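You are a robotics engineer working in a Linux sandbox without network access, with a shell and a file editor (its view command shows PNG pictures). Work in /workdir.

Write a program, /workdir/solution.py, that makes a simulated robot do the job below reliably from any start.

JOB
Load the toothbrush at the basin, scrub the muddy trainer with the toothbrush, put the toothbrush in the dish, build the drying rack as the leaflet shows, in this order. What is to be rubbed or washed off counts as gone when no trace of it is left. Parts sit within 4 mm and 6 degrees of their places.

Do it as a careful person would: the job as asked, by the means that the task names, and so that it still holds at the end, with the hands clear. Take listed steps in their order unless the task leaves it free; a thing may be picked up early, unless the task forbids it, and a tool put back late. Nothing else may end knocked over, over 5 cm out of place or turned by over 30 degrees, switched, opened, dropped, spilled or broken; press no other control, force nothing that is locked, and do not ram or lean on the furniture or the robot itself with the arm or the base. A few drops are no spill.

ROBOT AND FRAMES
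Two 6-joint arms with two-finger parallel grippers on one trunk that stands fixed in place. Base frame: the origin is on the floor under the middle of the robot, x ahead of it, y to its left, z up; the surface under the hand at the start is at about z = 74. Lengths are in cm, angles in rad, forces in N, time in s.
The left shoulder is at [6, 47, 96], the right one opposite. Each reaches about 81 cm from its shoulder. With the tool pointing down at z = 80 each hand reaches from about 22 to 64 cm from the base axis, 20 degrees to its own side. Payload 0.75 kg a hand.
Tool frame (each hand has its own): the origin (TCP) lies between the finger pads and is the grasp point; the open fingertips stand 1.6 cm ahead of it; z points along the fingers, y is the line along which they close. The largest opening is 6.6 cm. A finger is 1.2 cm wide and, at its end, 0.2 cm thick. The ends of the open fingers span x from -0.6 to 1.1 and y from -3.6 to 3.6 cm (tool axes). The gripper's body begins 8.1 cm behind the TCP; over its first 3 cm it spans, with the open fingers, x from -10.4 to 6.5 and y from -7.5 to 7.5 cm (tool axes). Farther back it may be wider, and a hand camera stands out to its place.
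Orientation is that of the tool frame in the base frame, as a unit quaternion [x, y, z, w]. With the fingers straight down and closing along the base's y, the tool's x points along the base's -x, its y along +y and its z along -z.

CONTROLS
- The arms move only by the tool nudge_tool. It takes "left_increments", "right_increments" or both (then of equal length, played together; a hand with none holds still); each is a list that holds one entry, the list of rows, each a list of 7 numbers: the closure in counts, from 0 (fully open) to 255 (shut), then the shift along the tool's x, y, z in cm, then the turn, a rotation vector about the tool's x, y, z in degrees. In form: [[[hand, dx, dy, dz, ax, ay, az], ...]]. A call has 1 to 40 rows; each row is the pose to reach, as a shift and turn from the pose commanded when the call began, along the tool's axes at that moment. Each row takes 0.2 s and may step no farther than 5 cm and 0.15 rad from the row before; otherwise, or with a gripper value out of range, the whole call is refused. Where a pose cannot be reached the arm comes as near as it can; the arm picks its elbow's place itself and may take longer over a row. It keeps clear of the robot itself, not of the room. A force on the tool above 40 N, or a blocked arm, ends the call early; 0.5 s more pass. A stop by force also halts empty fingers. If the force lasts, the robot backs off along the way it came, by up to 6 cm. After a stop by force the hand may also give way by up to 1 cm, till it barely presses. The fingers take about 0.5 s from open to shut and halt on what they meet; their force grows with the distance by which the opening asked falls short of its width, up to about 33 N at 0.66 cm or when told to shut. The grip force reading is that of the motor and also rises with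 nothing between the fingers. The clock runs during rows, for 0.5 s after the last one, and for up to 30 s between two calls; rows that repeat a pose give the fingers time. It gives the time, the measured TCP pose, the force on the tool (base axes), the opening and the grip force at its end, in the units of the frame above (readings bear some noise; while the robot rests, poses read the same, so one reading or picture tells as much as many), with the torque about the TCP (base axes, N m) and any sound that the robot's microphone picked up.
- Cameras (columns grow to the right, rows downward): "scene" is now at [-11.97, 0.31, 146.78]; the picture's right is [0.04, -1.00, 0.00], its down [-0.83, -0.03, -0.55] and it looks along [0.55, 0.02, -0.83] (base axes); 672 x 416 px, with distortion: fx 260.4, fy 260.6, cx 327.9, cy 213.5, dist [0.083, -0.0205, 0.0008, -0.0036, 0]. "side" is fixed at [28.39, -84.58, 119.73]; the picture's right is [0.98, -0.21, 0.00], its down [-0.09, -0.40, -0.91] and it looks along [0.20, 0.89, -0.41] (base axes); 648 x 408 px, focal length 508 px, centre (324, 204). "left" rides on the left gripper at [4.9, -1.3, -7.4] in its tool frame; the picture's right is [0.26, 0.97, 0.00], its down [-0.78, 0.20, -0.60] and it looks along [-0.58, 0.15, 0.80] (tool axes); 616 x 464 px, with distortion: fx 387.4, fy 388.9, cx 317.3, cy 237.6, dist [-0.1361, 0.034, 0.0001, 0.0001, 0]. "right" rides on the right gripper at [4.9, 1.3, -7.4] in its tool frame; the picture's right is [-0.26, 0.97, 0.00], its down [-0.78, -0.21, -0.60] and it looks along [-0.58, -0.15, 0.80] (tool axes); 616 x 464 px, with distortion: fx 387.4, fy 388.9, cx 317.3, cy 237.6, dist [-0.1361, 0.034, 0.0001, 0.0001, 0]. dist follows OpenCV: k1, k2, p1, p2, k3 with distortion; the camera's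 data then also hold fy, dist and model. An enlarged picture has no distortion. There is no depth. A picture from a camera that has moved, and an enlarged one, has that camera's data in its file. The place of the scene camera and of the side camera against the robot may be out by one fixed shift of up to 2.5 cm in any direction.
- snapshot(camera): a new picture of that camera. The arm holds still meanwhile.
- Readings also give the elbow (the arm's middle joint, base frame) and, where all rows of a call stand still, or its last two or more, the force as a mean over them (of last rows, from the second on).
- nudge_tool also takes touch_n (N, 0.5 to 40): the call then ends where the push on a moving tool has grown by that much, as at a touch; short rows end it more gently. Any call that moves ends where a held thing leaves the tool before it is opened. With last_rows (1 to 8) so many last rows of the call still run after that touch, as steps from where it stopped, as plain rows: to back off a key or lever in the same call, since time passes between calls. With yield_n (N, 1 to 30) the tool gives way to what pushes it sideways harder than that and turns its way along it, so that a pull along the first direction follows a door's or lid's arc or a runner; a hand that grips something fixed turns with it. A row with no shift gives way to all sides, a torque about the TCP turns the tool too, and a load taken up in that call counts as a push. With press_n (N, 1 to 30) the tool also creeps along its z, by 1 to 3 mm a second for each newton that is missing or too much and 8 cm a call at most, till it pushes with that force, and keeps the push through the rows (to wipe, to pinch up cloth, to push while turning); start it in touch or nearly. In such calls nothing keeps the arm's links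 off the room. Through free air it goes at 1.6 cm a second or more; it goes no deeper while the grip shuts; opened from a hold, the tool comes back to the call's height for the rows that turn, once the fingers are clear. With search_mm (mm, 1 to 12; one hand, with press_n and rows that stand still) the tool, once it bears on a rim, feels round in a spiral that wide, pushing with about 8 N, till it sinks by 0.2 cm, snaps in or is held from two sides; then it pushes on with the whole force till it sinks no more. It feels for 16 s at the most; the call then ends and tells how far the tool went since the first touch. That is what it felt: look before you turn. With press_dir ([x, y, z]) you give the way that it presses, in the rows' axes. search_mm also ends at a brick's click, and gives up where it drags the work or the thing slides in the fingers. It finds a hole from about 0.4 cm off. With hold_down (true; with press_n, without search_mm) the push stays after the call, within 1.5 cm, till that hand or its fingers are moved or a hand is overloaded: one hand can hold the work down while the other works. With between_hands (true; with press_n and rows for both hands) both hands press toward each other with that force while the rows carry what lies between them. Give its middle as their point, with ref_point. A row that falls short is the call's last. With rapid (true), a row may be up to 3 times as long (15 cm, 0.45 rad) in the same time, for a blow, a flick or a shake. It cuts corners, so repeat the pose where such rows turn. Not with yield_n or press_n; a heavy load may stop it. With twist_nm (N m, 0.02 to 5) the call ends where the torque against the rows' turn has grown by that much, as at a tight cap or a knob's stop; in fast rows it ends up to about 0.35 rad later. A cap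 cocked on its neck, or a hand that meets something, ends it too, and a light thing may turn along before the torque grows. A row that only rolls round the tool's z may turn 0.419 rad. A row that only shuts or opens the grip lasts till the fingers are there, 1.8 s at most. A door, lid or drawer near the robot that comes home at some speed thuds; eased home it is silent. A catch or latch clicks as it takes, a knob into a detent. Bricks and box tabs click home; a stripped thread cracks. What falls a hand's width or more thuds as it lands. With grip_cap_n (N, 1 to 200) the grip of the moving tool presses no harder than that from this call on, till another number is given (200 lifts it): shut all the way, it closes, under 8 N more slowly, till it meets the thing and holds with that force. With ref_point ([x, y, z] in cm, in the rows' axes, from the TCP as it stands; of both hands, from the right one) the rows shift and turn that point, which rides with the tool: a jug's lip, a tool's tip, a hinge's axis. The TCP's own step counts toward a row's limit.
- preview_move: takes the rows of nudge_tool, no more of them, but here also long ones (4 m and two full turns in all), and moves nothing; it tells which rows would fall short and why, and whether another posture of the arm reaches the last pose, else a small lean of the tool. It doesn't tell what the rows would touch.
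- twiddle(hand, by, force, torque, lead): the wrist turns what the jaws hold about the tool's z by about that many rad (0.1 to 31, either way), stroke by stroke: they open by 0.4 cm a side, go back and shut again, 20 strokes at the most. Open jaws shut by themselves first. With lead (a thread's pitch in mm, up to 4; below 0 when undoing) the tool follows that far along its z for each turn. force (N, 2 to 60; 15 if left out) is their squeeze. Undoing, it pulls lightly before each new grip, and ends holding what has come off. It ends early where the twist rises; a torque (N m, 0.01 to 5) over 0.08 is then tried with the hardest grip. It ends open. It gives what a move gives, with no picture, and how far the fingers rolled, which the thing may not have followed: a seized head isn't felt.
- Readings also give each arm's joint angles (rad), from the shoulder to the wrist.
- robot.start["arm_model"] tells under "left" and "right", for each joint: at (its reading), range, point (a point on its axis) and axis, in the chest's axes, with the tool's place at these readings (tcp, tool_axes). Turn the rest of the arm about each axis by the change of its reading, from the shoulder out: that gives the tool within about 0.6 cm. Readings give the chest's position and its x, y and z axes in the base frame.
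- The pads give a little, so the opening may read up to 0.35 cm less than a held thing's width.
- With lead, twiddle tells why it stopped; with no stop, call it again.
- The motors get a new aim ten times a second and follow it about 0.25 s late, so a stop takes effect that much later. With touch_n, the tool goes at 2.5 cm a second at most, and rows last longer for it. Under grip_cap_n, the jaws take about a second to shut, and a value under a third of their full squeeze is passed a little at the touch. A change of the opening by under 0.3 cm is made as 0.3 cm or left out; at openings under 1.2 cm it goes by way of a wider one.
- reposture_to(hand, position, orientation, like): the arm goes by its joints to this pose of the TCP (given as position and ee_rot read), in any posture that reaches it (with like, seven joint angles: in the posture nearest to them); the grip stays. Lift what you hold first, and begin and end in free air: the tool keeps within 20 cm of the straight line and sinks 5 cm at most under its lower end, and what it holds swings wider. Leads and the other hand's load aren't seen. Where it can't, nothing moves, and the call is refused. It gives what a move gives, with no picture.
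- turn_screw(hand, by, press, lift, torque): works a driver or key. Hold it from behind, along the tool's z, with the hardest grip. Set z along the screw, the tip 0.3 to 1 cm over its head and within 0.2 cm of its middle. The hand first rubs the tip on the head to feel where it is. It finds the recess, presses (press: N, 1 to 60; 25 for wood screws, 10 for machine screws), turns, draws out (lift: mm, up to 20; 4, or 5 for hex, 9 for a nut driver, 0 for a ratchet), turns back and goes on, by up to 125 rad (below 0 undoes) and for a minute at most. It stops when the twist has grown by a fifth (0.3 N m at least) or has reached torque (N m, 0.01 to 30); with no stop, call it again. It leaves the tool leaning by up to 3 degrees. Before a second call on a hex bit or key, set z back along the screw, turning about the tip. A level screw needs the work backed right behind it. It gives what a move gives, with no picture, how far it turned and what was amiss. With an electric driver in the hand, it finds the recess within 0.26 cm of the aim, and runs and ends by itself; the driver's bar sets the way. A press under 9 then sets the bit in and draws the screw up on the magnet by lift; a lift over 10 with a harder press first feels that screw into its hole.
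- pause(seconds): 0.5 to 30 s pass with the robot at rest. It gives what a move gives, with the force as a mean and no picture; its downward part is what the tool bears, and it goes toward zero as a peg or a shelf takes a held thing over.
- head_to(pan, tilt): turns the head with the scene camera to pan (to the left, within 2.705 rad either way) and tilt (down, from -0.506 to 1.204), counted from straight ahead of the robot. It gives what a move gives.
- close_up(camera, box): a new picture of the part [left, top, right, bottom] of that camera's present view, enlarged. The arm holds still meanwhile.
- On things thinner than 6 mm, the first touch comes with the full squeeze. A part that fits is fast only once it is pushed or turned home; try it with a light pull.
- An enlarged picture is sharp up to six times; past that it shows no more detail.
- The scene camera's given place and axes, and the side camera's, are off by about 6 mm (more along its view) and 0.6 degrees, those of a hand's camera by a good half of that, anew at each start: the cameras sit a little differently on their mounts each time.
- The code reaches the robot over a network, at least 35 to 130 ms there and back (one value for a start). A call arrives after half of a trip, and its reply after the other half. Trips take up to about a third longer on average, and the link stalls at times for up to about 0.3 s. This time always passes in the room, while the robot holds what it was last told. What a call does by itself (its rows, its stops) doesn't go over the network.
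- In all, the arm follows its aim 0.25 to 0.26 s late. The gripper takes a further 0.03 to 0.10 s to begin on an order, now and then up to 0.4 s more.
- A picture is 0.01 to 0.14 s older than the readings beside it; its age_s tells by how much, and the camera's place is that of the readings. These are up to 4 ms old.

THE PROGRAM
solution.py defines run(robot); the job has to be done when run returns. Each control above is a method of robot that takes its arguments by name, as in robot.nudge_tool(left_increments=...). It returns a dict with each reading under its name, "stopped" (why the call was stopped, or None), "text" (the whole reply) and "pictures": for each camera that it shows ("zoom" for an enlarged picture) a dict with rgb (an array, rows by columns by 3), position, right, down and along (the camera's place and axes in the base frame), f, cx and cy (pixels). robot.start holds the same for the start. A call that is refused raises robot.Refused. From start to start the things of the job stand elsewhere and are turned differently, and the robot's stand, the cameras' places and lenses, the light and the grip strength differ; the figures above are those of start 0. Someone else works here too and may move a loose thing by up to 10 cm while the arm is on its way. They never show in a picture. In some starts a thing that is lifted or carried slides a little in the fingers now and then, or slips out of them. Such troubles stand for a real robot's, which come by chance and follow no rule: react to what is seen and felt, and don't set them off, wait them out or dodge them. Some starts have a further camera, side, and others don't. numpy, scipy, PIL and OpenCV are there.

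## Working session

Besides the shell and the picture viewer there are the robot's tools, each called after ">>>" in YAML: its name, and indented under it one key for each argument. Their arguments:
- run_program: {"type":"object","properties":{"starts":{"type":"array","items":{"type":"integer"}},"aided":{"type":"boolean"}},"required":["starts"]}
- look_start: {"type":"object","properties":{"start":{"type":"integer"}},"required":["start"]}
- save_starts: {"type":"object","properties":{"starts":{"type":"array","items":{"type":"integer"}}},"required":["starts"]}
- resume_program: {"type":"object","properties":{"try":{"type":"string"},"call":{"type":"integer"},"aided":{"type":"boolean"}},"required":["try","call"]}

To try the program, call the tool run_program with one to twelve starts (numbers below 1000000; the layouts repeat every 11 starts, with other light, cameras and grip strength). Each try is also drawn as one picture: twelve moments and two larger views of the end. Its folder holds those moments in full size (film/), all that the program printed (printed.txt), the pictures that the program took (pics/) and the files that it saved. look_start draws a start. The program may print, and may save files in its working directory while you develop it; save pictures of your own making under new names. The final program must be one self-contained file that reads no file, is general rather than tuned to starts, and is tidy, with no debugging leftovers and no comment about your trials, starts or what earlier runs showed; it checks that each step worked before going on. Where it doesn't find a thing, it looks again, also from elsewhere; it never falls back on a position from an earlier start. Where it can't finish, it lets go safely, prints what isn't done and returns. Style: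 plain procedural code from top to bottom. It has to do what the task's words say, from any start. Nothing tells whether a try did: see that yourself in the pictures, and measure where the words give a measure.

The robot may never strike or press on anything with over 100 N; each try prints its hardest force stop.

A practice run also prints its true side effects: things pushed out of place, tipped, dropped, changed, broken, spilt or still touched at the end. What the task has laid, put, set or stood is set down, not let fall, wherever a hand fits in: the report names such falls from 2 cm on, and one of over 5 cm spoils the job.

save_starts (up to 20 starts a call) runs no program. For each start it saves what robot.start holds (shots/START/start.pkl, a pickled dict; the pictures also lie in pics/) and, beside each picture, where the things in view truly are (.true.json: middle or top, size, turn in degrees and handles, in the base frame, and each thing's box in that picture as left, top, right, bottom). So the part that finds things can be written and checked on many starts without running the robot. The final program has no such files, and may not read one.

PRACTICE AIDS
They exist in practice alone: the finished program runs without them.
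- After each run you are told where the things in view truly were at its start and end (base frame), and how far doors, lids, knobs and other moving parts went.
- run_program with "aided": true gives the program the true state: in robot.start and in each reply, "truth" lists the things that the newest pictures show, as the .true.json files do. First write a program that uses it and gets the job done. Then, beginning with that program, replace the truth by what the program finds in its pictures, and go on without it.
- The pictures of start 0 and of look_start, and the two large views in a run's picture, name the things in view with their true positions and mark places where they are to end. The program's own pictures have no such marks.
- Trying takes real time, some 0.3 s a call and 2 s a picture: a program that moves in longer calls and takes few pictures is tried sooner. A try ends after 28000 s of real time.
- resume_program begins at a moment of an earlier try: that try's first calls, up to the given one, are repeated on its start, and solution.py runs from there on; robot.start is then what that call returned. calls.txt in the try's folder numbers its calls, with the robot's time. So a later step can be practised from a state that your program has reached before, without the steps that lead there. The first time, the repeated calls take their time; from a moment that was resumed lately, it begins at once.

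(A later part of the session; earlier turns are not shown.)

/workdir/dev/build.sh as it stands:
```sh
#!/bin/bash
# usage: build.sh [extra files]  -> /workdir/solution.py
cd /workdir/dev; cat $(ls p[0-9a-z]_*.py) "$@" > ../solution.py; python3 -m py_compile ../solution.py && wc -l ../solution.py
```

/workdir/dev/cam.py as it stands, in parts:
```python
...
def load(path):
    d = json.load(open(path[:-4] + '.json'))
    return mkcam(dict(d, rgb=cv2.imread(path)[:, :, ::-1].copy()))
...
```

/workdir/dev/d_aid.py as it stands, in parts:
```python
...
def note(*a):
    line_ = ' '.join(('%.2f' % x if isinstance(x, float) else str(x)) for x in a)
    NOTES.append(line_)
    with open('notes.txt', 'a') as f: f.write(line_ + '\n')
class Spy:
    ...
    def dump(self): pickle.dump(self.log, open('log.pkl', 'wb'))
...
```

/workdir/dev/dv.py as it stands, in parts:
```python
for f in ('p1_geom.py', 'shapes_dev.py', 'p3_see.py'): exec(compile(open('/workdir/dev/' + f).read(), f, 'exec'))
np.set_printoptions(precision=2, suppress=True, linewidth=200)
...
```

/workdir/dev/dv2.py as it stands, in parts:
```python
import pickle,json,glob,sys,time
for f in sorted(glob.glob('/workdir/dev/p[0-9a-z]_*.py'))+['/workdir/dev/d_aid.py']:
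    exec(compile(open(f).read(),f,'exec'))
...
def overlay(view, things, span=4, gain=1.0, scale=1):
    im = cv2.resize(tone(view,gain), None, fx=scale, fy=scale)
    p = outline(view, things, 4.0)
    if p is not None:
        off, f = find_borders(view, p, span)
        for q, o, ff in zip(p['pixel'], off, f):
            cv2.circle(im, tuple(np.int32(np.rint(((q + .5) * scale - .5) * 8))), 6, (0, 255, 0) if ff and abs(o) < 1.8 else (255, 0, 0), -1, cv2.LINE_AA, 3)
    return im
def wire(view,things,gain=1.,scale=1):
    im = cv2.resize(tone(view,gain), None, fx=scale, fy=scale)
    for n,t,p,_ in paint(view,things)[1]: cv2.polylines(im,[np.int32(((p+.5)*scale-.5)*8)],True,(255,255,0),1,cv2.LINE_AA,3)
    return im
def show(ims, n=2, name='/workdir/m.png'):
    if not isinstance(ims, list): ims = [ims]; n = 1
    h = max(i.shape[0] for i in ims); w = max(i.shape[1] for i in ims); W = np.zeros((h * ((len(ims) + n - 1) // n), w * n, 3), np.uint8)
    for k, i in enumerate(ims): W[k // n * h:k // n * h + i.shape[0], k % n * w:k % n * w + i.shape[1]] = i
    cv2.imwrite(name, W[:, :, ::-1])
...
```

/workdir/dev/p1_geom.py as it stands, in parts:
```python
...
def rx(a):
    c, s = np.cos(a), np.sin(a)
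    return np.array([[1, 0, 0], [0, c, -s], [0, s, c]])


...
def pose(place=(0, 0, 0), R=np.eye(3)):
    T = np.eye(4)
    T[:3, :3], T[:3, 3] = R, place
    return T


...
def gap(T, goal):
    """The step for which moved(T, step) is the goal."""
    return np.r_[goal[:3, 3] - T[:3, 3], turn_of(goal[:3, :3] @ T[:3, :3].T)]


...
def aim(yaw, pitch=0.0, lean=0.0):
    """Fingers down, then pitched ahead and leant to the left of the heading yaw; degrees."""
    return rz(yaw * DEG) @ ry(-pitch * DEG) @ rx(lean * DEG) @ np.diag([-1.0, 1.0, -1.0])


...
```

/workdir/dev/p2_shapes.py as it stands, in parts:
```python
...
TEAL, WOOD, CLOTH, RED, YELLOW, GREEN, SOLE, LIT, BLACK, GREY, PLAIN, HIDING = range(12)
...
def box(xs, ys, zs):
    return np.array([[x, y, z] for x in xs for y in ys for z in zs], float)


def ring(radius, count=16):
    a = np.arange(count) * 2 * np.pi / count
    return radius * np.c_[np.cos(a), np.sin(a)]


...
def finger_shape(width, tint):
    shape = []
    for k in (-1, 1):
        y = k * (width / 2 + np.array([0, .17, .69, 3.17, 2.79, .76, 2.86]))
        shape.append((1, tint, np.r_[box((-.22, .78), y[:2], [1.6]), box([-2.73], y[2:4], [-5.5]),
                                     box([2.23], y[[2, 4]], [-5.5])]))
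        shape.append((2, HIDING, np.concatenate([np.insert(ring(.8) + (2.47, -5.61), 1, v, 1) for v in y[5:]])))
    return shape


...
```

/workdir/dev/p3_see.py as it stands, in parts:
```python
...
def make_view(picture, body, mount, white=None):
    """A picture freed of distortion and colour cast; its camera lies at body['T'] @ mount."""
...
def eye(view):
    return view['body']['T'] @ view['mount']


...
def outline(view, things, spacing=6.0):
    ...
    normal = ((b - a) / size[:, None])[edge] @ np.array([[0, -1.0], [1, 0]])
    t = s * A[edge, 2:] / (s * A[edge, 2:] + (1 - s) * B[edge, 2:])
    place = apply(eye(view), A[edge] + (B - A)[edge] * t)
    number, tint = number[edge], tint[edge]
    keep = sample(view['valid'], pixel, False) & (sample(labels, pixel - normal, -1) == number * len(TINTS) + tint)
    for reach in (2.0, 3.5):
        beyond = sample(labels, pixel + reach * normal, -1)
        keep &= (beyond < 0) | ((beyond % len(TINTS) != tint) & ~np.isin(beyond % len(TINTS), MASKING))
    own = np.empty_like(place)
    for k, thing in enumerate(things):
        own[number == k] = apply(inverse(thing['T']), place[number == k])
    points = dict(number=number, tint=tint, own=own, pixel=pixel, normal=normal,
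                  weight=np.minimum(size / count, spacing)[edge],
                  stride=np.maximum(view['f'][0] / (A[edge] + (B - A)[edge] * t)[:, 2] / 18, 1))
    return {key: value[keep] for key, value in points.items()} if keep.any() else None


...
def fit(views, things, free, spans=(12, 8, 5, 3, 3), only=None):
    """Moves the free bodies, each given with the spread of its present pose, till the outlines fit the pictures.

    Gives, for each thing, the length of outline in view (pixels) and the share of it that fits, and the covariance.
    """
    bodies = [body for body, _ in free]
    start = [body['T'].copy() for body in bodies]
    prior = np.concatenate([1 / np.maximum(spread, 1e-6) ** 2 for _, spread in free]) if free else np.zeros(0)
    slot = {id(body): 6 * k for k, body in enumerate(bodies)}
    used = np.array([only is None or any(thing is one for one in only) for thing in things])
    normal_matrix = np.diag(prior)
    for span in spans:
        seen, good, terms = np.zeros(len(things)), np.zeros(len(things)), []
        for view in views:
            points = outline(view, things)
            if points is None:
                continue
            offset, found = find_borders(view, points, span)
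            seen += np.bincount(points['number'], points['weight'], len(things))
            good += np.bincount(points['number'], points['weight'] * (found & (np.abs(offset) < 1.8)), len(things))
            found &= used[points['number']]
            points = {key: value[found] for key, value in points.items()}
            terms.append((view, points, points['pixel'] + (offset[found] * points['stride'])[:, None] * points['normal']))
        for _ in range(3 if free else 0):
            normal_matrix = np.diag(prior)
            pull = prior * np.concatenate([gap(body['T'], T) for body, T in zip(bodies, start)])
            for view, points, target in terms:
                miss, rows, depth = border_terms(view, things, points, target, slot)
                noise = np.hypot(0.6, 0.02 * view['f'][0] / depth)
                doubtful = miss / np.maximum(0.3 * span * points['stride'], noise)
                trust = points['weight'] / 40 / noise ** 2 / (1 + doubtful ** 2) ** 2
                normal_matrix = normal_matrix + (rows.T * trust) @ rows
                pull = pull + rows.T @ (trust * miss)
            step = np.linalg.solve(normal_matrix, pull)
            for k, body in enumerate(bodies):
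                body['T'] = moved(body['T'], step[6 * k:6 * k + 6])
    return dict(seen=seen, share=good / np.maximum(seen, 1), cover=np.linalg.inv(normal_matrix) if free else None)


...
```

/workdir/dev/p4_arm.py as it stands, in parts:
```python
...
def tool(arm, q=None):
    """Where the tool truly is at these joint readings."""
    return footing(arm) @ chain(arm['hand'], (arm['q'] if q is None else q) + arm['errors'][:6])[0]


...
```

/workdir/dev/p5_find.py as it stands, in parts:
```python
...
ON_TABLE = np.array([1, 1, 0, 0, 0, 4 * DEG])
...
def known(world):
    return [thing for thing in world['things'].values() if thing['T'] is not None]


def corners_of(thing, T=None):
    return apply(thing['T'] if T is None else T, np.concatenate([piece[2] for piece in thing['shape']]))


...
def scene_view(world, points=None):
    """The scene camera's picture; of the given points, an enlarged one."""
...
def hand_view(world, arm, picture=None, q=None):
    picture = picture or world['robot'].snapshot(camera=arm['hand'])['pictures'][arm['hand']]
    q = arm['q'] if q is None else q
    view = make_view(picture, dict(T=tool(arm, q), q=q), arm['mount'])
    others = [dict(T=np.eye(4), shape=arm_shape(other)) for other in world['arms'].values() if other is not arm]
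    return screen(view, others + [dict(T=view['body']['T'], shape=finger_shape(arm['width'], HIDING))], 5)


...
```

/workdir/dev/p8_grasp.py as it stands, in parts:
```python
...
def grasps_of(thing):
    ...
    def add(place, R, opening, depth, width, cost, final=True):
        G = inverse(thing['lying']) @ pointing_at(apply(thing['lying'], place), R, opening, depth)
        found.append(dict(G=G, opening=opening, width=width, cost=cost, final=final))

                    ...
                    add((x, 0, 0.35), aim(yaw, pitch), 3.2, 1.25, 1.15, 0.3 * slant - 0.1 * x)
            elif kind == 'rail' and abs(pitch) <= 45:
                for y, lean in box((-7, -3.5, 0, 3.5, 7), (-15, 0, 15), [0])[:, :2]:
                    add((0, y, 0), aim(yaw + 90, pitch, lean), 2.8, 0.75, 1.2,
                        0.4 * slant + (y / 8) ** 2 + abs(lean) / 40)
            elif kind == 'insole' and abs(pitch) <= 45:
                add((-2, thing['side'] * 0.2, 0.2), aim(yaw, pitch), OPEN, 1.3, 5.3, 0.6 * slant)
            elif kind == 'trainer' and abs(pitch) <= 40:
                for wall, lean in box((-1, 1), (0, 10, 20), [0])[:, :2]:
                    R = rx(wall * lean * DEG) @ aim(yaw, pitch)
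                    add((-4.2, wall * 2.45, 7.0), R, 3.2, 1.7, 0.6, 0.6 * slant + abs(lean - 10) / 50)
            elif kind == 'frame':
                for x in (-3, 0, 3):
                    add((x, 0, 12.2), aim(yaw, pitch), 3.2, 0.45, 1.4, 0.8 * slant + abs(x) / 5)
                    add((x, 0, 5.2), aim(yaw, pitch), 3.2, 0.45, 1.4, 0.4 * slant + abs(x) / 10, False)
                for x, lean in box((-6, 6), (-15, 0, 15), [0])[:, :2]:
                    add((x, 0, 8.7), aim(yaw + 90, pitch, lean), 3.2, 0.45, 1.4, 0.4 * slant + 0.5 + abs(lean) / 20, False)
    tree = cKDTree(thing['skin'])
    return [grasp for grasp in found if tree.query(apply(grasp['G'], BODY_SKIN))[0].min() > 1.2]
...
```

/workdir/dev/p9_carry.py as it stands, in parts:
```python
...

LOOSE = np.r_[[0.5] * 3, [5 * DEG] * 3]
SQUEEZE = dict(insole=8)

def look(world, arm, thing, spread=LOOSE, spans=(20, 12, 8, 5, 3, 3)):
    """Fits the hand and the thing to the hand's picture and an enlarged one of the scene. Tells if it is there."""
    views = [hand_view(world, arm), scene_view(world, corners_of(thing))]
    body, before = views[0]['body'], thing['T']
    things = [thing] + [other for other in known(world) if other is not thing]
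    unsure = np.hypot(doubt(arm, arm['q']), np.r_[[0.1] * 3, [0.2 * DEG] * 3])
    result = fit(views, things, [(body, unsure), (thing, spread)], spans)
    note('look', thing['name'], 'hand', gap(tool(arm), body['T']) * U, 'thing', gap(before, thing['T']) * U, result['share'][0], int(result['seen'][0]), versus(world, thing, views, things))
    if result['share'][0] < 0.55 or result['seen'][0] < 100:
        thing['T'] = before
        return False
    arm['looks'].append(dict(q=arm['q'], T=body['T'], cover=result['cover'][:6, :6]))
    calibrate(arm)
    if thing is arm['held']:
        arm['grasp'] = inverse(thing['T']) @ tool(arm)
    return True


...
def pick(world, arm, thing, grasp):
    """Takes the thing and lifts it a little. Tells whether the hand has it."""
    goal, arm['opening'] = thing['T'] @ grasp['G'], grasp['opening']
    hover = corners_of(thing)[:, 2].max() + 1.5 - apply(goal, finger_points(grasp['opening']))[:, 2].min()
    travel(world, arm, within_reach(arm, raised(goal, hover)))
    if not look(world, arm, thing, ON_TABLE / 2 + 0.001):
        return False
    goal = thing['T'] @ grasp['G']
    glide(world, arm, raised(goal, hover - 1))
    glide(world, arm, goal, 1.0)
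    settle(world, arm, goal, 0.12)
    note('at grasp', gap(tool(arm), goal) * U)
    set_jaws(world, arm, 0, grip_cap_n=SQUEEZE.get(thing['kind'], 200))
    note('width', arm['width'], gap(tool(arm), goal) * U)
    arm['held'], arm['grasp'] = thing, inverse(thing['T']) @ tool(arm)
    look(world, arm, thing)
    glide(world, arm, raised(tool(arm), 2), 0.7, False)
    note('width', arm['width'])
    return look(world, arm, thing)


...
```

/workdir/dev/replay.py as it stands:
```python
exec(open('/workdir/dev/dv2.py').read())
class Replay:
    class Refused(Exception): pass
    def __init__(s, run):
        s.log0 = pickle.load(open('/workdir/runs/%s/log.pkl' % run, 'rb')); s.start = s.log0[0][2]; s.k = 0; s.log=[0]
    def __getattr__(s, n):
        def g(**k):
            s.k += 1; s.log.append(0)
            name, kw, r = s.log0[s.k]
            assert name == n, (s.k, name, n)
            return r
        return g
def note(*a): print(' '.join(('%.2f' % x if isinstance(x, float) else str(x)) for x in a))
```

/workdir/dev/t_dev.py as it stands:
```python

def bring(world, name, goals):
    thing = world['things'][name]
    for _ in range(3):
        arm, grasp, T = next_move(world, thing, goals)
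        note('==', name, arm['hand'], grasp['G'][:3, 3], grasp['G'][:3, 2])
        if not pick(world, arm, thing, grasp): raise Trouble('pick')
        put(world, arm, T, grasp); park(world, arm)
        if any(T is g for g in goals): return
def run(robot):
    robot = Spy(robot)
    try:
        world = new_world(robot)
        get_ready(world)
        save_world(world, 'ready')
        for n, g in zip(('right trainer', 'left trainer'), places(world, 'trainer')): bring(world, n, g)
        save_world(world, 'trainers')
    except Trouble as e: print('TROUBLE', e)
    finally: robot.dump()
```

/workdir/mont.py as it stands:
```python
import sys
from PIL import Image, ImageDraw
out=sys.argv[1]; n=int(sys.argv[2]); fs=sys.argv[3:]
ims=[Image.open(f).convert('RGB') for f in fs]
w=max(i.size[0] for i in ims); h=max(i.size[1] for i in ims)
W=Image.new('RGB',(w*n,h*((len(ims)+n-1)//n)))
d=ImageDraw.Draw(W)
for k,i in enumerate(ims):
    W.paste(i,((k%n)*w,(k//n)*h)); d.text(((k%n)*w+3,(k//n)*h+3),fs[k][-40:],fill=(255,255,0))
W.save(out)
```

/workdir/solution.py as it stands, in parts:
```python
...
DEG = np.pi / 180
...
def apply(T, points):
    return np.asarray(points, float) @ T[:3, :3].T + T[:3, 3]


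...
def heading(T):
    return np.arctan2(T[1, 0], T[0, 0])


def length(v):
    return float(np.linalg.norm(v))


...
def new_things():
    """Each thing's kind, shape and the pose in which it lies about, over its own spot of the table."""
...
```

```bash
cd /workdir/runs/011_start0; grep -v -e refit -e localise notes.txt; ls; python3 ../../mont.py /workdir/m.png 1 $(ls look_*.jpg | sed -n '1p;3p;5p')
```

```text
survey [1.   0.92 0.98 0.96 0.96 0.95 0.93 1.   0.99 1.   1.   1.  ]
mount [-0.13 -0.11 -0.61 -0.    0.   -0.  ] [0.92]
errors [ 0.93  0.57 -0.21 -2.68 -4.76  2.22 -1.79 -0.73 -0.25  0.05 -0.73]
mount [-0.19  0.24 -0.15 -0.    0.01  0.  ] [0.89]
errors [ 0.37  0.25  0.22 -0.56 -0.42 -3.22  0.05 -0.71 -0.29  0.22 -0.42]
saved ready after call 42
move right trainer -0.00
== right trainer left [-4.2  -2.42  7.15] [ 0.   -0.17 -0.98]
look right trainer hand [-0.14 -0.02 -0.08 -0.11  0.03  0.14] thing [-0.04 -0.02  0.   -0.01  0.   -0.17] 0.97 1689 #45
at grasp [ 0.04  0.01 -0.01 -0.07 -0.04  0.15]
width 0.34 [-0.02  0.07 -0.04  0.06  0.02  0.27]
look right trainer hand [-0.06  0.03  0.03 -0.01 -0.07  0.07] thing [ 0.86  1.01 -0.23  1.77 -2.75  2.04] 0.69 882 #55
width 0.34
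look right trainer hand [ 0.01  0.01  0.05 -0.05 -0.05 -0.01] thing [0.06 0.09 0.08 0.99 0.22 0.01] 0.67 887 #58
look right trainer hand [-0.11  0.01 -0.01 -0.06  0.1  -0.04] thing [-0.39  0.19  0.14  3.83  0.46 -0.88] 0.68 883 #61
look right trainer hand [-0.02 -0.   -0.02 -0.01  0.   -0.  ] thing [-0.04  0.12  0.06  1.99  0.44 -0.33] 0.73 852 #64
down [ 0.15 -0.07  0.14 -0.08 -0.19 -0.08]
look right trainer hand [ 0.02 -0.03  0.03  0.02 -0.2   0.07] thing [-0.65 -0.17  0.33 -6.03 -0.18  1.98] 0.84 1419 #72
placed [ 0.8   0.1  -0.19  5.95 -0.01 -2.05]
move left trainer -0.00
== left trainer left [-4.2  -2.42  7.15] [ 0.   -0.17 -0.98]
look left trainer hand [-0.02 -0.05  0.    0.14 -0.13  0.08] thing [-0.01  0.    0.   -0.01 -0.01 -0.04] 0.95 1768 #76
at grasp [-0.01  0.01  0.03  0.22 -0.08 -0.07]
width 0.34 [ 0.02  0.17  0.07  0.23 -0.    0.61]
look left trainer hand [-0.02  0.08  0.09  0.03  0.02 -0.05] thing [ 0.61  0.51 -0.35  0.23 -1.91  0.9 ] 0.69 1077 #81
width 0.34
look left trainer hand [-0.01  0.05  0.05 -0.03 -0.04 -0.03] thing [0.05 0.14 0.01 1.13 0.27 0.27] 0.71 1083 #84
look left trainer hand [-0.02 -0.01 -0.05 -0.06  0.01 -0.04] thing [-0.14  0.07  0.45  2.93 -1.08 -1.08] 0.66 868 #87
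look left trainer hand [-0.05  0.01  0.04 -0.03  0.04  0.07] thing [-0.31 -0.05 -0.06 -0.31  1.86 -0.22] 0.67 858 #90
down [-0.07  0.09  0.14  0.18  0.31 -0.09]
look left trainer hand [ 0.04  0.01 -0.01 -0.01 -0.14  0.05] thing [-0.04 -0.2   0.08 -1.73  0.31  0.68] 0.94 1549 #101
placed [-0.03  0.29  0.06  1.9   0.   -0.78]
saved trainers after call 102
calls.txt
film
film.png
log.pkl
look_045.jpg
look_055.jpg
look_058.jpg
look_061.jpg
look_064.jpg
look_072.jpg
look_076.jpg
look_081.jpg
look_084.jpg
look_087.jpg
look_090.jpg
look_101.jpg
notes.txt
pics
printed.txt
ready.pkl
solution.py
trainers.pkl
```

View /workdir/m.png

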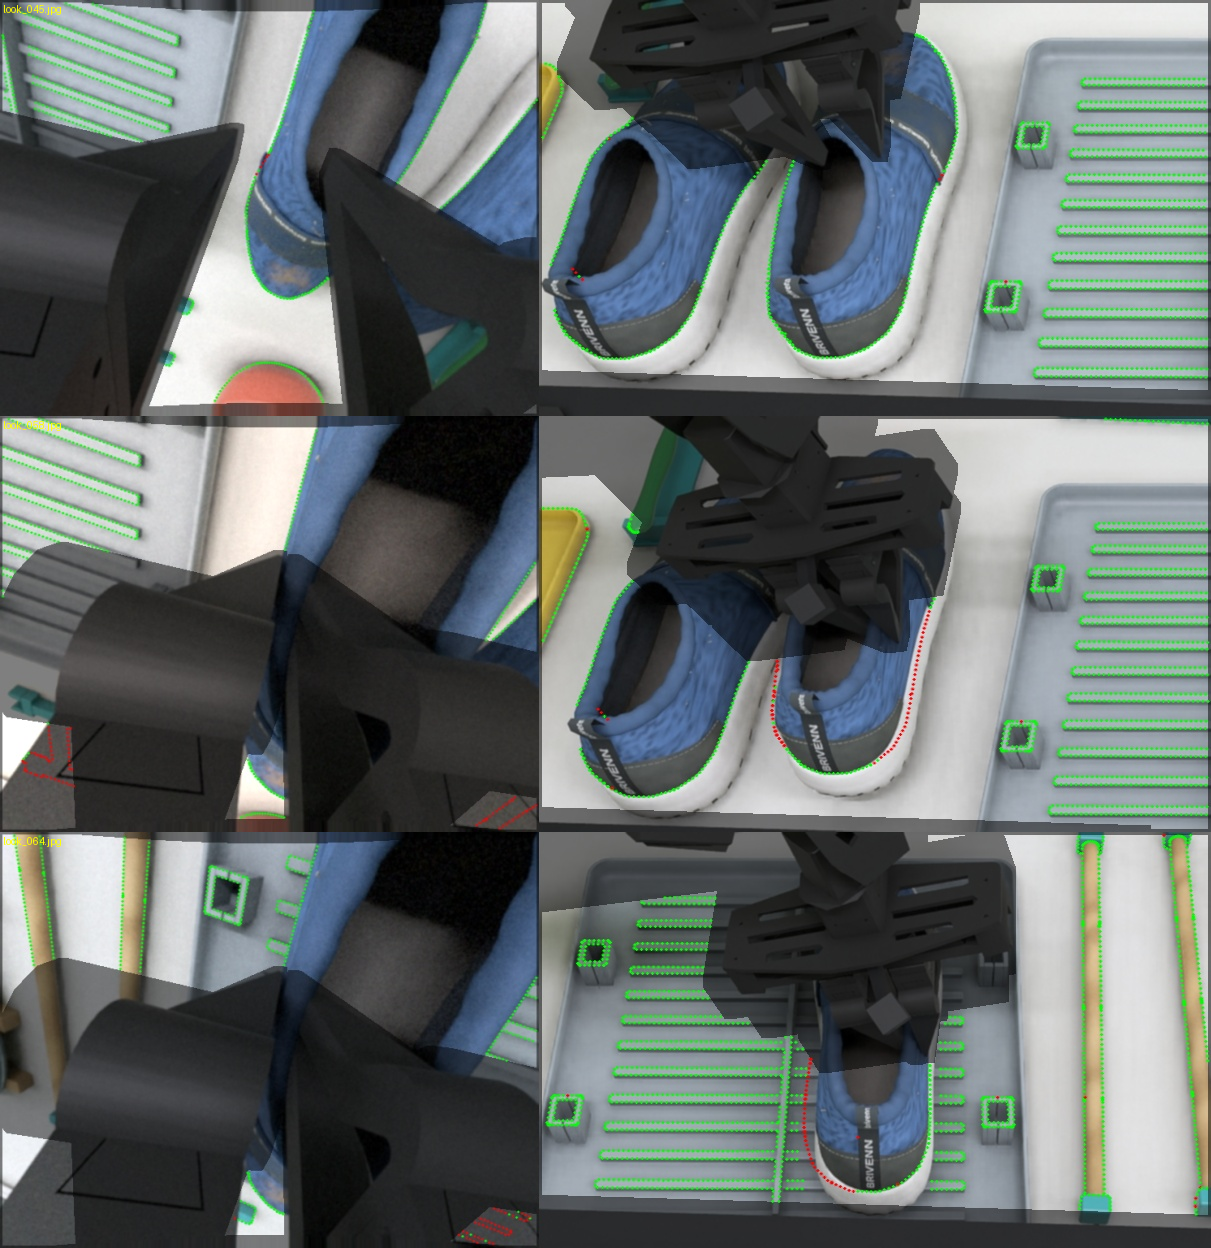

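```bash
cd /workdir/dev; cat >> d_aid.py <<'EOF'
def slim(world):
    w = {k: v for k, v in world.items() if k != 'robot'}
    return w
plain_look = look
def look(world, arm, thing, *a, **k):
    if not hasattr(world['robot'], 'offline_look'):
        n = len(world['robot'].log) - 1
        pickle.dump((slim(world), arm['hand'], thing['name'], a, k, n), open('look_%03d.pkl' % (n + 2 + world.get('calls', 0)), 'wb'))
    return plain_look(world, arm, thing, *a, **k)
EOF
cat >> replay.py <<'EOF'
def truth_of(reply, name):
    key={'right trainer':'muddy trainer','left trainer':'washed trainer','left insole':'left washed insole','right insole':'right washed insole'}.get(name, 'side frame' if 'frame' in name else 'cross rail' if 'rail' in name else name)
    return [t for t in reply.get('truth',[]) if t['name']==key and 'centre' in t]
def centre_of(thing):
    c={'trainer':(0,0,5.3),'frame':(0,0,8.25),'insole':(-4.85,.3*thing['side'],.2),'brush':(0,0,0)}.get(thing['kind'],(0,0,0))
    return apply(thing['T'],c)
def relook(run,n,log=None):
    world,hand,name,a,k,at=pickle.load(open('/workdir/runs/%s/look_%03d.pkl'%(run,n),'rb'))
    R=Replay.__new__(Replay); R.log0=log or pickle.load(open('/workdir/runs/%s/log.pkl'%run,'rb')); R.k=at; R.log=[0]*(at+1); R.offline_look=1
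    world['robot']=R; fresh=new_things()
    for m,t in world['things'].items(): t['shape']=fresh[m]['shape']
    return world,world['arms'][hand],world['things'][name],a,k
def against_truth(world,thing):
    R=world['robot']; c=centre_of(thing)
    ts=truth_of(R.log0[R.k][2],thing['name'])+truth_of(R.log0[R.k-1][2],thing['name']); tr=truth_of(R.log0[R.k][2],'rack tray')+truth_of(R.start if 'start' in R.__dict__ else R.log0[0][2],'rack tray')
    if not ts: return 'no truth'
    g=np.r_[world['things']['tray']['T'][:2,3]-tr[0]['centre'][:2],0] if tr else 0
    t=min(ts,key=lambda t:length(c-t['centre']))
    return 'err %s yaw %.1f/%s tilt %.1f/%s'%(c-g-t['centre'],heading(thing['T'])/DEG,t.get('yaw'),np.arccos(thing['T'][2,2])/DEG,t.get('tilt'))
EOF
cat > redump.py <<'EOF'
import sys,os,pickle
run=sys.argv[1]; os.makedirs('/tmp/rd',exist_ok=True); os.chdir('/tmp/rd')
src=open('/workdir/solution.py').read(); exec(src)
class Replay:
    class Refused(Exception): pass
    def __init__(s, run):
        s.log0 = pickle.load(open('/workdir/runs/%s/log.pkl' % run, 'rb')); s.start = s.log0[0][2]; s.k = 0
    def __getattr__(s, n):
        if n=='offline_look': raise AttributeError
        def g(**k):
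            s.k += 1; name, kw, r = s.log0[s.k]; assert name == n; return r
        return g
run_=globals()['run']; run_(Replay(sys.argv[1])); os.system('cp look_*.pkl /workdir/runs/%s/'%sys.argv[1])
EOF
python3 - <<'EOF'
s=open('d_aid.py').read()
s=s.replace("if not hasattr(world['robot'], 'offline_look'):","if 'offline_look' not in world['robot'].__dict__:")
open('d_aid.py','w').write(s)
EOF
./build.sh d_aid.py t_dev.py; time python3 redump.py 011_start0; ls -la ../runs/011_start0/*.pkl | head -4
cat > t_look.py <<'EOF'
exec(open('/workdir/dev/replay.py').read())
import os; os.chdir('/tmp/rd')
run=sys.argv[1]; log=pickle.load(open('/workdir/runs/%s/log.pkl'%run,'rb'))
ns=list(map(int,sys.argv[2:])) or sorted(int(f[-7:-4]) for f in glob.glob('/workdir/runs/%s/look_*.pkl'%run))
for n in ns:
    world,arm,thing,a,k=relook(run,n,log)
    out=[]; note=lambda *a: out.append(a)
    look(world,arm,thing,*a,**k); o=out[-1]
    print(n,thing['name'],'hand',o[3],'share %.2f'%o[6],against_truth(world,thing))
EOF
python3 t_look.py 011_start0
```

```text
1407 ../solution.py
-rw-r--r-- 1 agent agent 46099423 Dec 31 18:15 ../runs/011_start0/log.pkl
-rw-r--r-- 1 agent agent  1815354 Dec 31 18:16 ../runs/011_start0/look_045.pkl
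-rw-r--r-- 1 agent agent  1816020 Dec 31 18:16 ../runs/011_start0/look_055.pkl
-rw-r--r-- 1 agent agent  1816600 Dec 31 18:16 ../runs/011_start0/look_058.pkl
45 right trainer hand [-0.14 -0.02 -0.08 -0.11  0.03  0.14] share 0.97 err [0.03 0.04 0.  ] yaw 3.2/3.0 tilt 0.0/0
55 right trainer hand [-0.06  0.03  0.03 -0.01 -0.07  0.07] share 0.69 err [ 0.74  0.19 -0.73] yaw 5.2/5.0 tilt 3.3/9
58 right trainer hand [ 0.01  0.01  0.05 -0.05 -0.05 -0.01] share 0.67 err [ 0.7   0.23 -0.78] yaw 5.3/5.0 tilt 3.6/9
61 right trainer hand [-0.11  0.01 -0.01 -0.06  0.1  -0.04] share 0.68 err [ 0.54 -0.07 -0.57] yaw 0.5/1.0 tilt 3.8/7
64 right trainer hand [-0.02 -0.   -0.02 -0.01  0.   -0.  ] share 0.73 err [ 0.56 -0.11 -0.54] yaw 1.5/2.0 tilt 2.3/3
72 right trainer hand [ 0.02 -0.03  0.03  0.02 -0.2   0.07] share 0.84 err [0.04 0.25 0.08] yaw 3.6/3.0 tilt 6.0/0
76 left trainer hand [-0.02 -0.05  0.    0.14 -0.13  0.08] share 0.95 err [0.08 0.03 0.  ] yaw 0.1/0.0 tilt 0.0/0
81 left trainer hand [-0.02  0.08  0.09  0.03  0.02 -0.05] share 0.69 err [ 0.51  0.32 -0.55] yaw 1.0/0.0 tilt 1.9/4
84 left trainer hand [-0.01  0.05  0.05 -0.03 -0.04 -0.03] share 0.71 err [ 0.5   0.35 -0.65] yaw 1.4/0.0 tilt 2.3/4
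87 left trainer hand [-0.02 -0.01 -0.05 -0.06  0.01 -0.04] share 0.66 err [ 0.32  0.08 -0.13] yaw 0.5/1.0 tilt 3.3/3
90 left trainer hand [-0.05  0.01  0.04 -0.03  0.04  0.07] share 0.67 err [ 0.25  0.   -0.2 ] yaw 1.2/1.0 tilt 1.7/3
101 left trainer hand [ 0.04  0.01 -0.01 -0.01 -0.14  0.05] share 0.94 err [ 0.18  0.08 -0.14] yaw 2.3/2.0 tilt 1.9/0
real	0m13.168s
user	0m14.176s
sys	0m0.756s
```

```bash
cd /workdir/dev; cat > r4.py <<'EOF'
exec(open('/workdir/dev/replay.py').read())
log=pickle.load(open('../runs/011_start0/log.pkl','rb')); W=pickle.load(open('../runs/011_start0/ready.pkl','rb'))
ims=[]
for n,w,h in ((44,None,'left'),(63,None,'left'),(20,6.6,'left'),(35,6.6,'right')):
    while not(log[n][0]=='snapshot'): n+=1
    w=w or log[n-1][2]['left_gripper_width']; print(n,w,log[n][1])
    v=make_view(log[n][2]['pictures'][h],dict(T=np.eye(4)),W['arms'][h]['mount'])
    v['image']=v['image']**.6
    ims.append(wire(v,[dict(T=np.eye(4),shape=finger_shape(w,BLACK))],1.3))
show(ims,2)
EOF
python3 r4.py
```

```text
44 3.19 {'camera': 'left'}
63 0.34 {'camera': 'left'}
20 6.6 {'camera': 'left'}
35 6.6 {'camera': 'right'}
```

View /workdir/m.png

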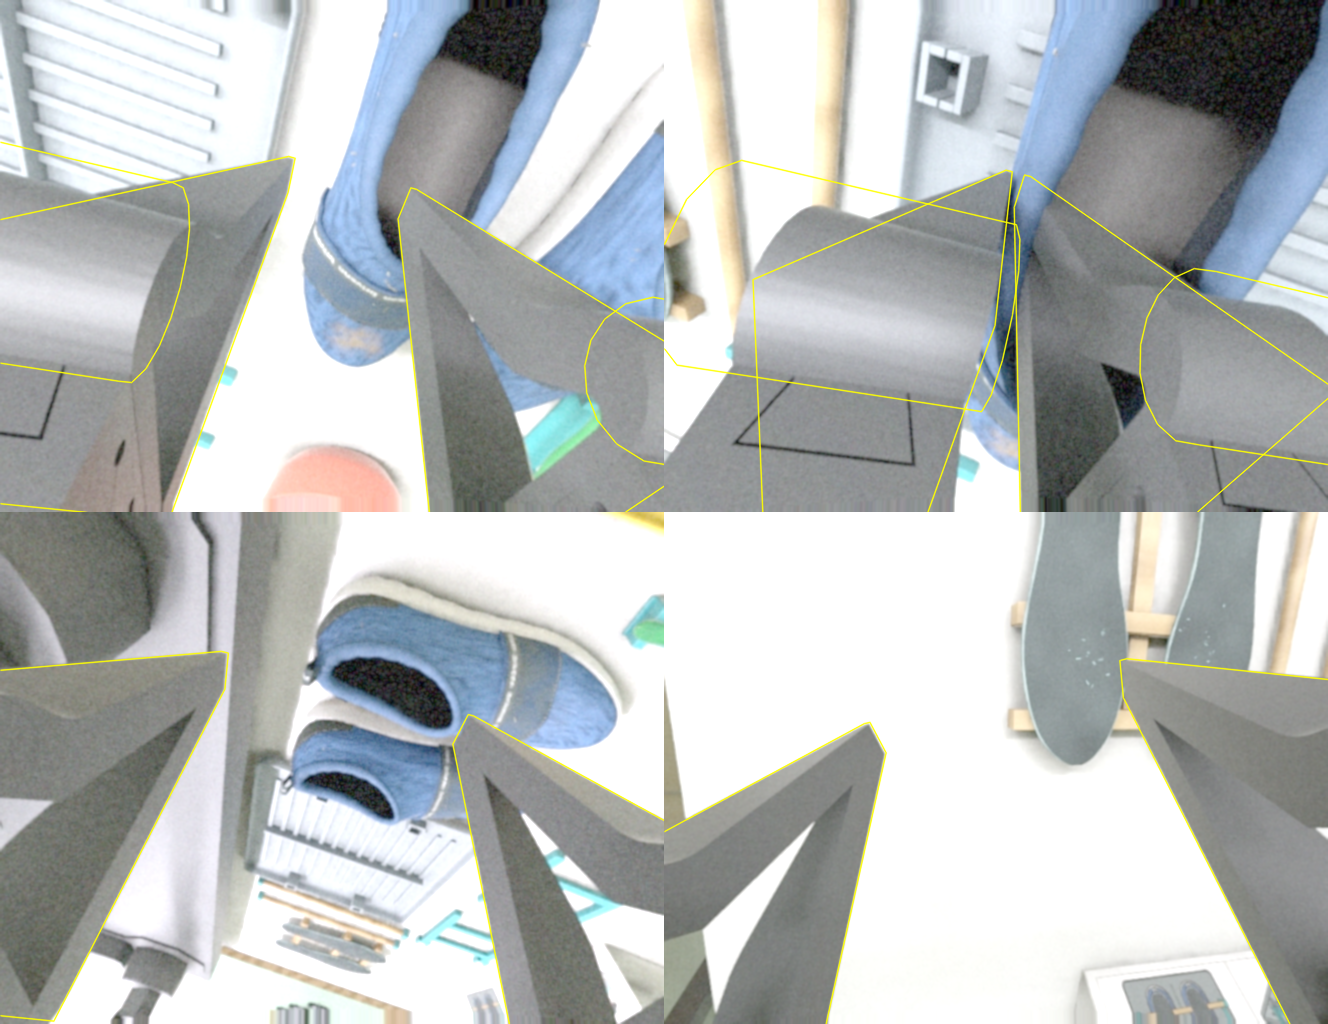

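```bash
cd /workdir/dev; cat > ed.py <<'EOF'
def sub(f,a,b,n=1):
    s=open(f).read(); assert a in s,(f,a); open(f,'w').write(s.replace(a,b,n))
def swap(f,start,end,new):
    s=open(f).read(); a=s.index(start); b=s.index(end,a) if end else len(s); open(f,'w').write(s[:a]+new+s[b:])
EOF
python3 - <<'EOF'
from ed import *
sub('p2_shapes.py',"3.17, 2.79, .76, 2.86]","3.17, 2.79, .8, 2.8]")
sub('p2_shapes.py',"""        shape.append((2, HIDING, np.concatenate([np.insert(ring(.8) + (2.47, -5.61), 1, v, 1) for v in y[5:]])))""",
"""        root = np.r_[ring(.66) + (2.47, -5.61), [[2.9, -7], [0, -7]]]
        shape.append((2, HIDING, np.concatenate([np.insert(root, 1, v, 1) for v in y[5:]])))""")
sub('p3_see.py',"each given with the spread of its present pose,","each given with the spread or covariance of its pose,")
sub('p3_see.py',"""    prior = np.concatenate([1 / np.maximum(spread, 1e-6) ** 2 for _, spread in free]) if free else np.zeros(0)
""","""    prior = np.zeros((6 * len(free),) * 2)
    for k, (_, spread) in enumerate(free):
        cover = np.diag(spread ** 2) if spread.ndim == 1 else spread
        prior[6 * k:6 * k + 6, 6 * k:6 * k + 6] = np.linalg.inv(cover + 1e-10 * np.eye(6))
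""")
sub('p3_see.py',"    normal_matrix = np.diag(prior)\n    for span","    normal_matrix = prior\n    for span")
sub('p3_see.py',"""            normal_matrix = np.diag(prior)
            pull = prior * np.concatenate(""","""            normal_matrix = prior
            pull = prior @ np.concatenate(""")
sub('p3_see.py',"""    own = np.empty_like(place)
""","""    depth = (A[edge] + (B - A)[edge] * t)[:, 2]
    keep &= (tint != CLOTH) | (depth > 13)
    own = np.empty_like(place)
""")
sub('p3_see.py',"view['f'][0] / (A[edge] + (B - A)[edge] * t)[:, 2] / 18","view['f'][0] / depth / 18")
sub('p3_see.py',"noise = np.hypot(0.6, 0.02 * view['f'][0] / depth)","noise = np.hypot(0.6, np.where(points['tint'] == CLOTH, 0.08, 0.02) * view['f'][0] / depth)")
sub('p9_carry.py',"""def look(world, arm, thing, spread=LOOSE, spans=(20, 12, 8, 5, 3, 3)):
    \"\"\"Fits the hand and the thing to the hand's picture and an enlarged one of the scene. Tells if it is there.\"\"\"
""","""def about(thing, point, spread):
    \"\"\"The covariance of the thing's pose, if it may shift so far and turn so far about that point.\"\"\"
    A = np.eye(6)
    A[:3, 3:] = np.cross(np.eye(3), thing['T'][:3, 3] - point).T
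    return A @ np.diag(spread ** 2) @ A.T


def look(world, arm, thing, spread=None, spans=(20, 12, 8, 5, 3, 3)):
    \"\"\"Fits the hand and the thing to the hand's picture and an enlarged one of the scene. Tells if it is there.\"\"\"
    spread = about(thing, tool(arm)[:3, 3], IN_HAND) if spread is None else spread
""")
sub('p9_carry.py',"LOOSE = np.r_[[0.5] * 3, [5 * DEG] * 3]","IN_HAND = np.r_[[0.2] * 3, [5 * DEG] * 3]")
sub('p9_carry.py',"""    look(world, arm, thing)
    note('placed'""","""    thing['T'] = goal
    look(world, arm, thing, ON_TABLE / 2)
    note('placed'""")
sub('p9_carry.py',"ON_TABLE / 2 + 0.001","ON_TABLE / 2")
EOF
python3 t_look.py 011_start0 45 55 58 61 64 76 81 84 87 90
```

```text
45 right trainer hand [-0.14 -0.02 -0.06 -0.1   0.07  0.15] share 0.96 err [0.04 0.05 0.  ] yaw 3.3/3.0 tilt 0.0/0
55 right trainer hand [-0.05  0.04  0.04 -0.04 -0.04 -0.01] share 0.35 err [ 0.13 -0.66 -0.5 ] yaw 3.2/5.0 tilt 0.0/9
58 right trainer hand [ 0.02  0.02  0.06 -0.07 -0.03 -0.07] share 0.49 err [ 0.62  0.23 -0.85] yaw 5.3/5.0 tilt 3.1/9
61 right trainer hand [-0.11 -0.   -0.01 -0.03  0.06 -0.03] share 0.43 err [ 0.89  0.09 -0.7 ] yaw 1.4/1.0 tilt 0.2/7
64 right trainer hand [-0.02 -0.01 -0.03 -0.   -0.03 -0.  ] share 0.53 err [ 0.56 -0.05 -0.6 ] yaw 1.8/2.0 tilt 0.3/3
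76 left trainer hand [-0.01 -0.03 -0.    0.11 -0.12  0.07] share 0.96 err [ 0.08  0.03 -0.  ] yaw 0.1/0.0 tilt 0.0/0
81 left trainer hand [ 0.01  0.01  0.01  0.   -0.02  0.  ] share 0.74 err [0.1  0.05 0.02] yaw 0.0/0.0 tilt 2.5/4
84 left trainer hand [ 0.   -0.04 -0.03 -0.07  0.   -0.01] share 0.75 err [ 0.4   0.42 -0.58] yaw 0.1/0.0 tilt 2.6/4
87 left trainer hand [-0.03 -0.01 -0.04 -0.07  0.   -0.  ] share 0.51 err [ 0.57  0.29 -0.58] yaw 1.6/1.0 tilt 0.2/3
90 left trainer hand [-0.04  0.   -0.03 -0.07 -0.06  0.02] share 0.53 err [ 0.39  0.02 -0.13] yaw 1.4/1.0 tilt 0.2/3
```

```bash
cd /tmp/rd; python3 /workdir/mont.py /workdir/m.png 1 look_055.jpg look_081.jpg
```

```text
(no output)
```

View /workdir/m.png

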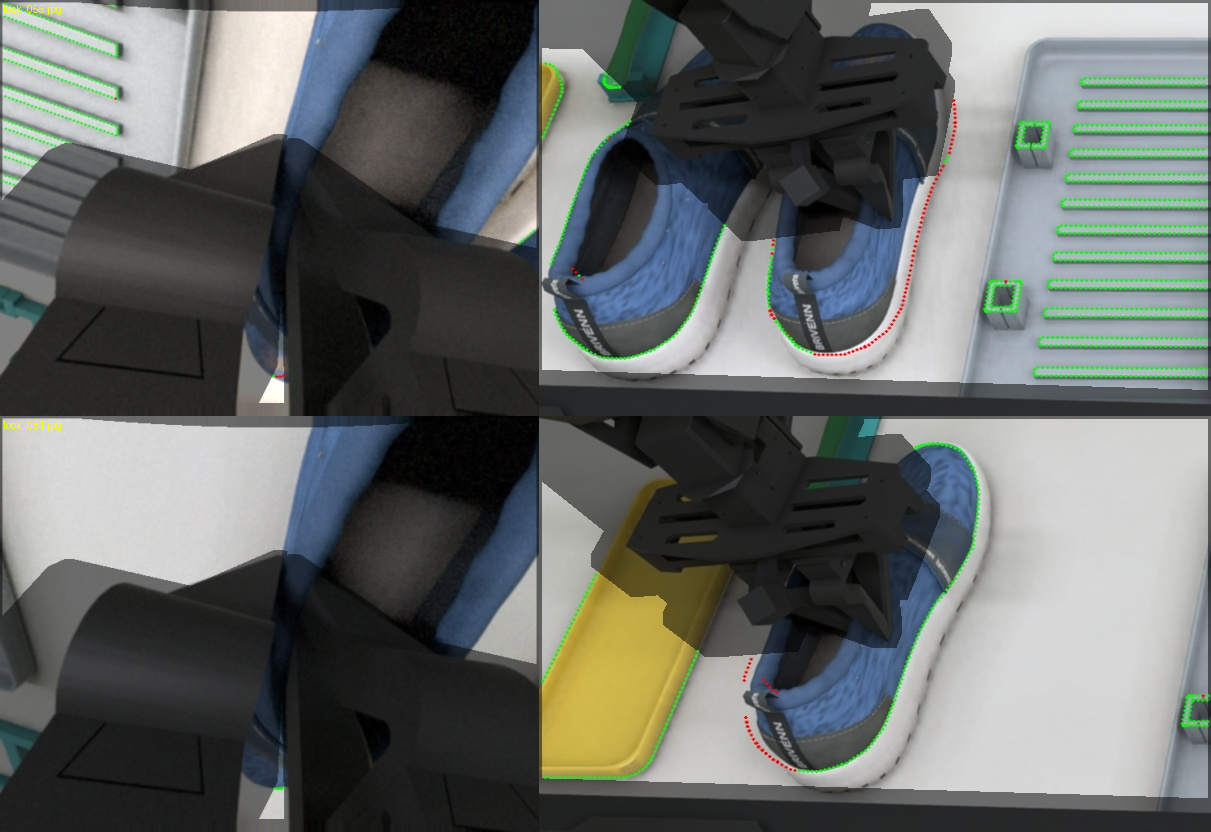

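```bash
cd /workdir/dev; python3 - <<'EOF'
from ed import *
sub('p3_see.py',"(1 + doubtful ** 2) ** 2","(1 + doubtful ** 2) ** (1 if span > 9 else 2)")
sub('p9_carry.py',"spans=(20, 12, 8, 5, 3, 3)","spans=(20, 16, 12, 8, 5, 3, 3)")
sub('p9_carry.py',"np.r_[[0.2] * 3, [5 * DEG] * 3]","np.r_[[0.25] * 3, [7 * DEG] * 3]")
sub('p8_grasp.py',"""                for wall, lean in box((-1, 1), (0, 10, 20), [0])[:, :2]:
                    R = rx(wall * lean * DEG) @ aim(yaw, pitch)
                    add((-4.2, wall * 2.45, 7.0), R, 3.2, 1.7, 0.6, 0.6 * slant + abs(lean - 10) / 50)""","""                for wall, lean in ((thing['side'], 19), (-thing['side'], 14)):
                    R = rx(wall * lean * DEG) @ aim(yaw, pitch)
                    add((-4.2, wall * 2.5, 7.0), R, 3.2, 1.7, 0.35, 0.6 * slant)""")
EOF
python3 t_look.py 011_start0 45 55 58 61 64 76 81 84 87 90;  cd /tmp/rd; python3 /workdir/mont.py /workdir/m.png 1 look_055.jpg look_081.jpg
```

```text
45 right trainer hand [-0.14 -0.02 -0.06 -0.1   0.07  0.14] share 0.97 err [0.04 0.05 0.  ] yaw 3.2/3.0 tilt 0.0/0
55 right trainer hand [-0.05  0.04  0.04 -0.04 -0.04 -0.01] share 0.53 err [ 0.13 -0.66 -0.5 ] yaw 3.2/5.0 tilt 0.0/9
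58 right trainer hand [ 0.02  0.02  0.06 -0.07 -0.04 -0.07] share 0.49 err [ 0.62  0.23 -0.85] yaw 5.3/5.0 tilt 3.1/9
61 right trainer hand [-0.11 -0.   -0.01 -0.03  0.06 -0.03] share 0.37 err [ 0.89  0.09 -0.7 ] yaw 1.4/1.0 tilt 0.2/7
64 right trainer hand [-0.02 -0.01 -0.04 -0.01 -0.03 -0.01] share 0.53 err [ 0.56 -0.05 -0.6 ] yaw 1.8/2.0 tilt 0.3/3
76 left trainer hand [-0.01 -0.03 -0.    0.1  -0.12  0.06] share 0.96 err [ 0.08  0.03 -0.  ] yaw 0.1/0.0 tilt 0.0/0
81 left trainer hand [ 0.01  0.    0.01  0.   -0.02  0.  ] share 0.75 err [0.11 0.07 0.01] yaw 0.1/0.0 tilt 1.8/4
84 left trainer hand [ 0.   -0.04 -0.03 -0.07  0.   -0.01] share 0.77 err [ 0.4   0.43 -0.59] yaw 0.1/0.0 tilt 2.3/4
87 left trainer hand [-0.03 -0.01 -0.04 -0.08 -0.   -0.  ] share 0.52 err [ 0.57  0.29 -0.58] yaw 1.6/1.0 tilt 0.2/3
90 left trainer hand [-0.05  0.   -0.03 -0.07 -0.07  0.02] share 0.54 err [ 0.39  0.02 -0.13] yaw 1.4/1.0 tilt 0.2/3
```

View /workdir/m.png

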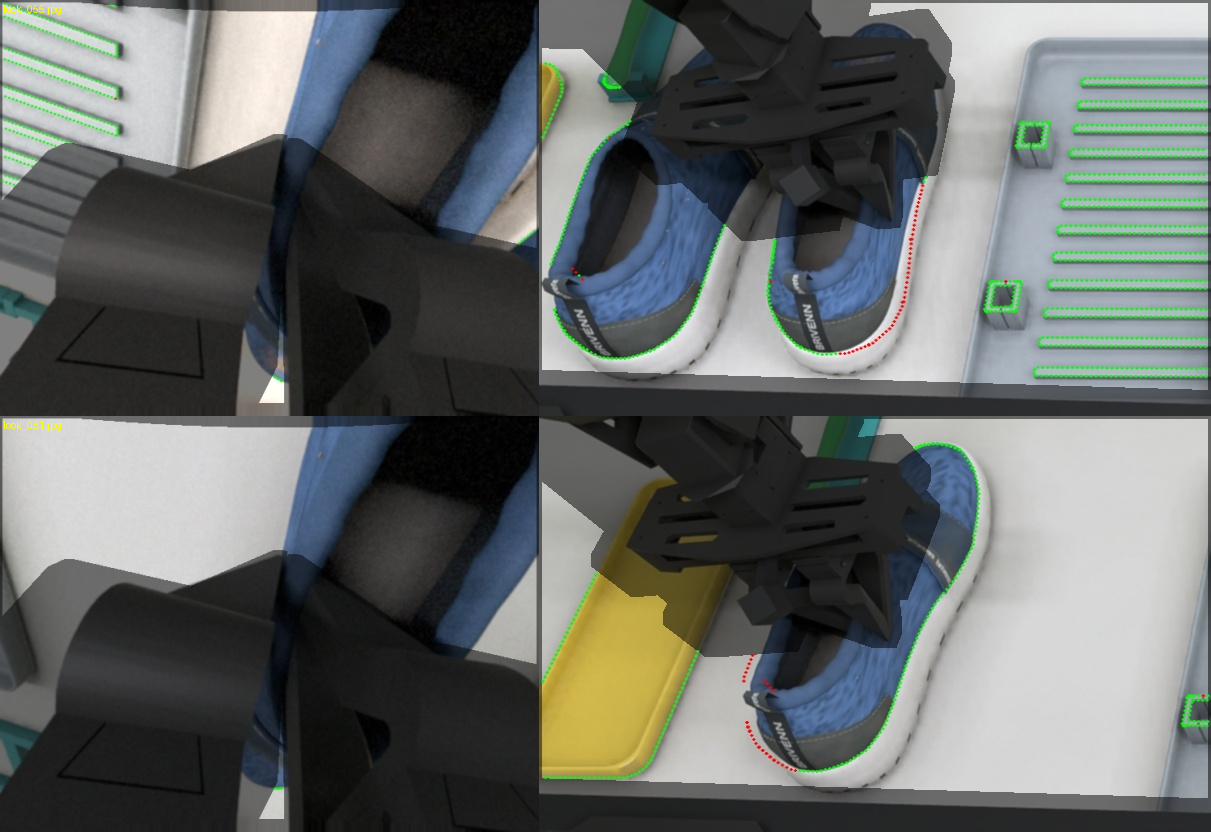

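```bash
cd /workdir/dev; cat > r5.py <<'EOF'
exec(open('/workdir/dev/replay.py').read())
world,arm,thing,a,k=relook('011_start0',55)
views=[hand_view(world, arm), scene_view(world, corners_of(thing))]; things=known(world); T0=thing['T'].copy(); P=tool(arm)[:3,3]
ims=[]
for roll in (0,9):
    thing['T']=pose(P)@pose(R=rx(roll*DEG))@pose(-P)@T0
    ims.append(overlay(views[1],things))
    for span in (20,16,12,8,5,3):
        r=fit(views[1:],things,[(thing,about(thing,P,IN_HAND))],[span]); print(roll,span,gap(T0,thing['T'])*U,r['share'][5].round(2),against_truth(world,thing))
    ims.append(overlay(views[1],things))
show(ims,2)
EOF
python3 r5.py
```

```text
0 20 [ 0.7   1.43  0.63  9.23 -3.34  2.37] 0.2 err [ 0.54 -0.08  0.05] yaw 5.3/5.0 tilt 9.8/9
0 16 [ 0.39  1.88  0.33 12.82 -0.29  4.02] 0.3 err [ 0.54  0.05 -0.31] yaw 7.1/5.0 tilt 12.8/9
0 12 [ 1.18  1.93  0.64 15.19 -6.11  1.88] 0.4 err [ 0.78 -0.13 -0.07] yaw 4.2/5.0 tilt 16.4/9
0 8 [ 1.31  1.95  0.74 16.2  -7.45  1.5 ] 0.37 err [ 0.79 -0.19 -0.02] yaw 3.6/5.0 tilt 17.8/9
0 5 [ 1.29  1.96  0.71 16.3  -7.39  1.57] 0.4 err [ 0.77 -0.19 -0.04] yaw 3.6/5.0 tilt 17.9/9
0 3 [ 1.24  1.95  0.65 15.97 -7.04  1.89] 0.43 err [ 0.76 -0.17 -0.1 ] yaw 4.0/5.0 tilt 17.4/9
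9 20 [  1.6    1.48   1.43  15.55 -11.9   -0.92] 0.2 err [ 0.64 -0.58  0.63] yaw 0.6/5.0 tilt 19.6/9
9 16 [  1.79   1.77   1.74  21.11 -14.79  -1.09] 0.27 err [ 0.58 -0.76  0.71] yaw -0.7/5.0 tilt 25.8/9
9 12 [  1.89   1.85   1.88  24.63 -16.39  -1.73] 0.42 err [ 0.54 -0.96  0.69] yaw -2.3/5.0 tilt 29.6/9
9 8 [  2.     1.75   1.84  23.78 -17.52  -2.56] 0.58 err [ 0.54 -0.97  0.65] yaw -3.2/5.0 tilt 29.5/9
9 5 [  1.99   1.78   1.83  24.26 -17.5   -2.81] 0.62 err [ 0.52 -0.98  0.62] yaw -3.5/5.0 tilt 29.9/9
9 3 [  1.96   1.79   1.79  24.5  -17.26  -3.16] 0.69 err [ 0.5  -0.99  0.58] yaw -3.9/5.0 tilt 30.0/9
```

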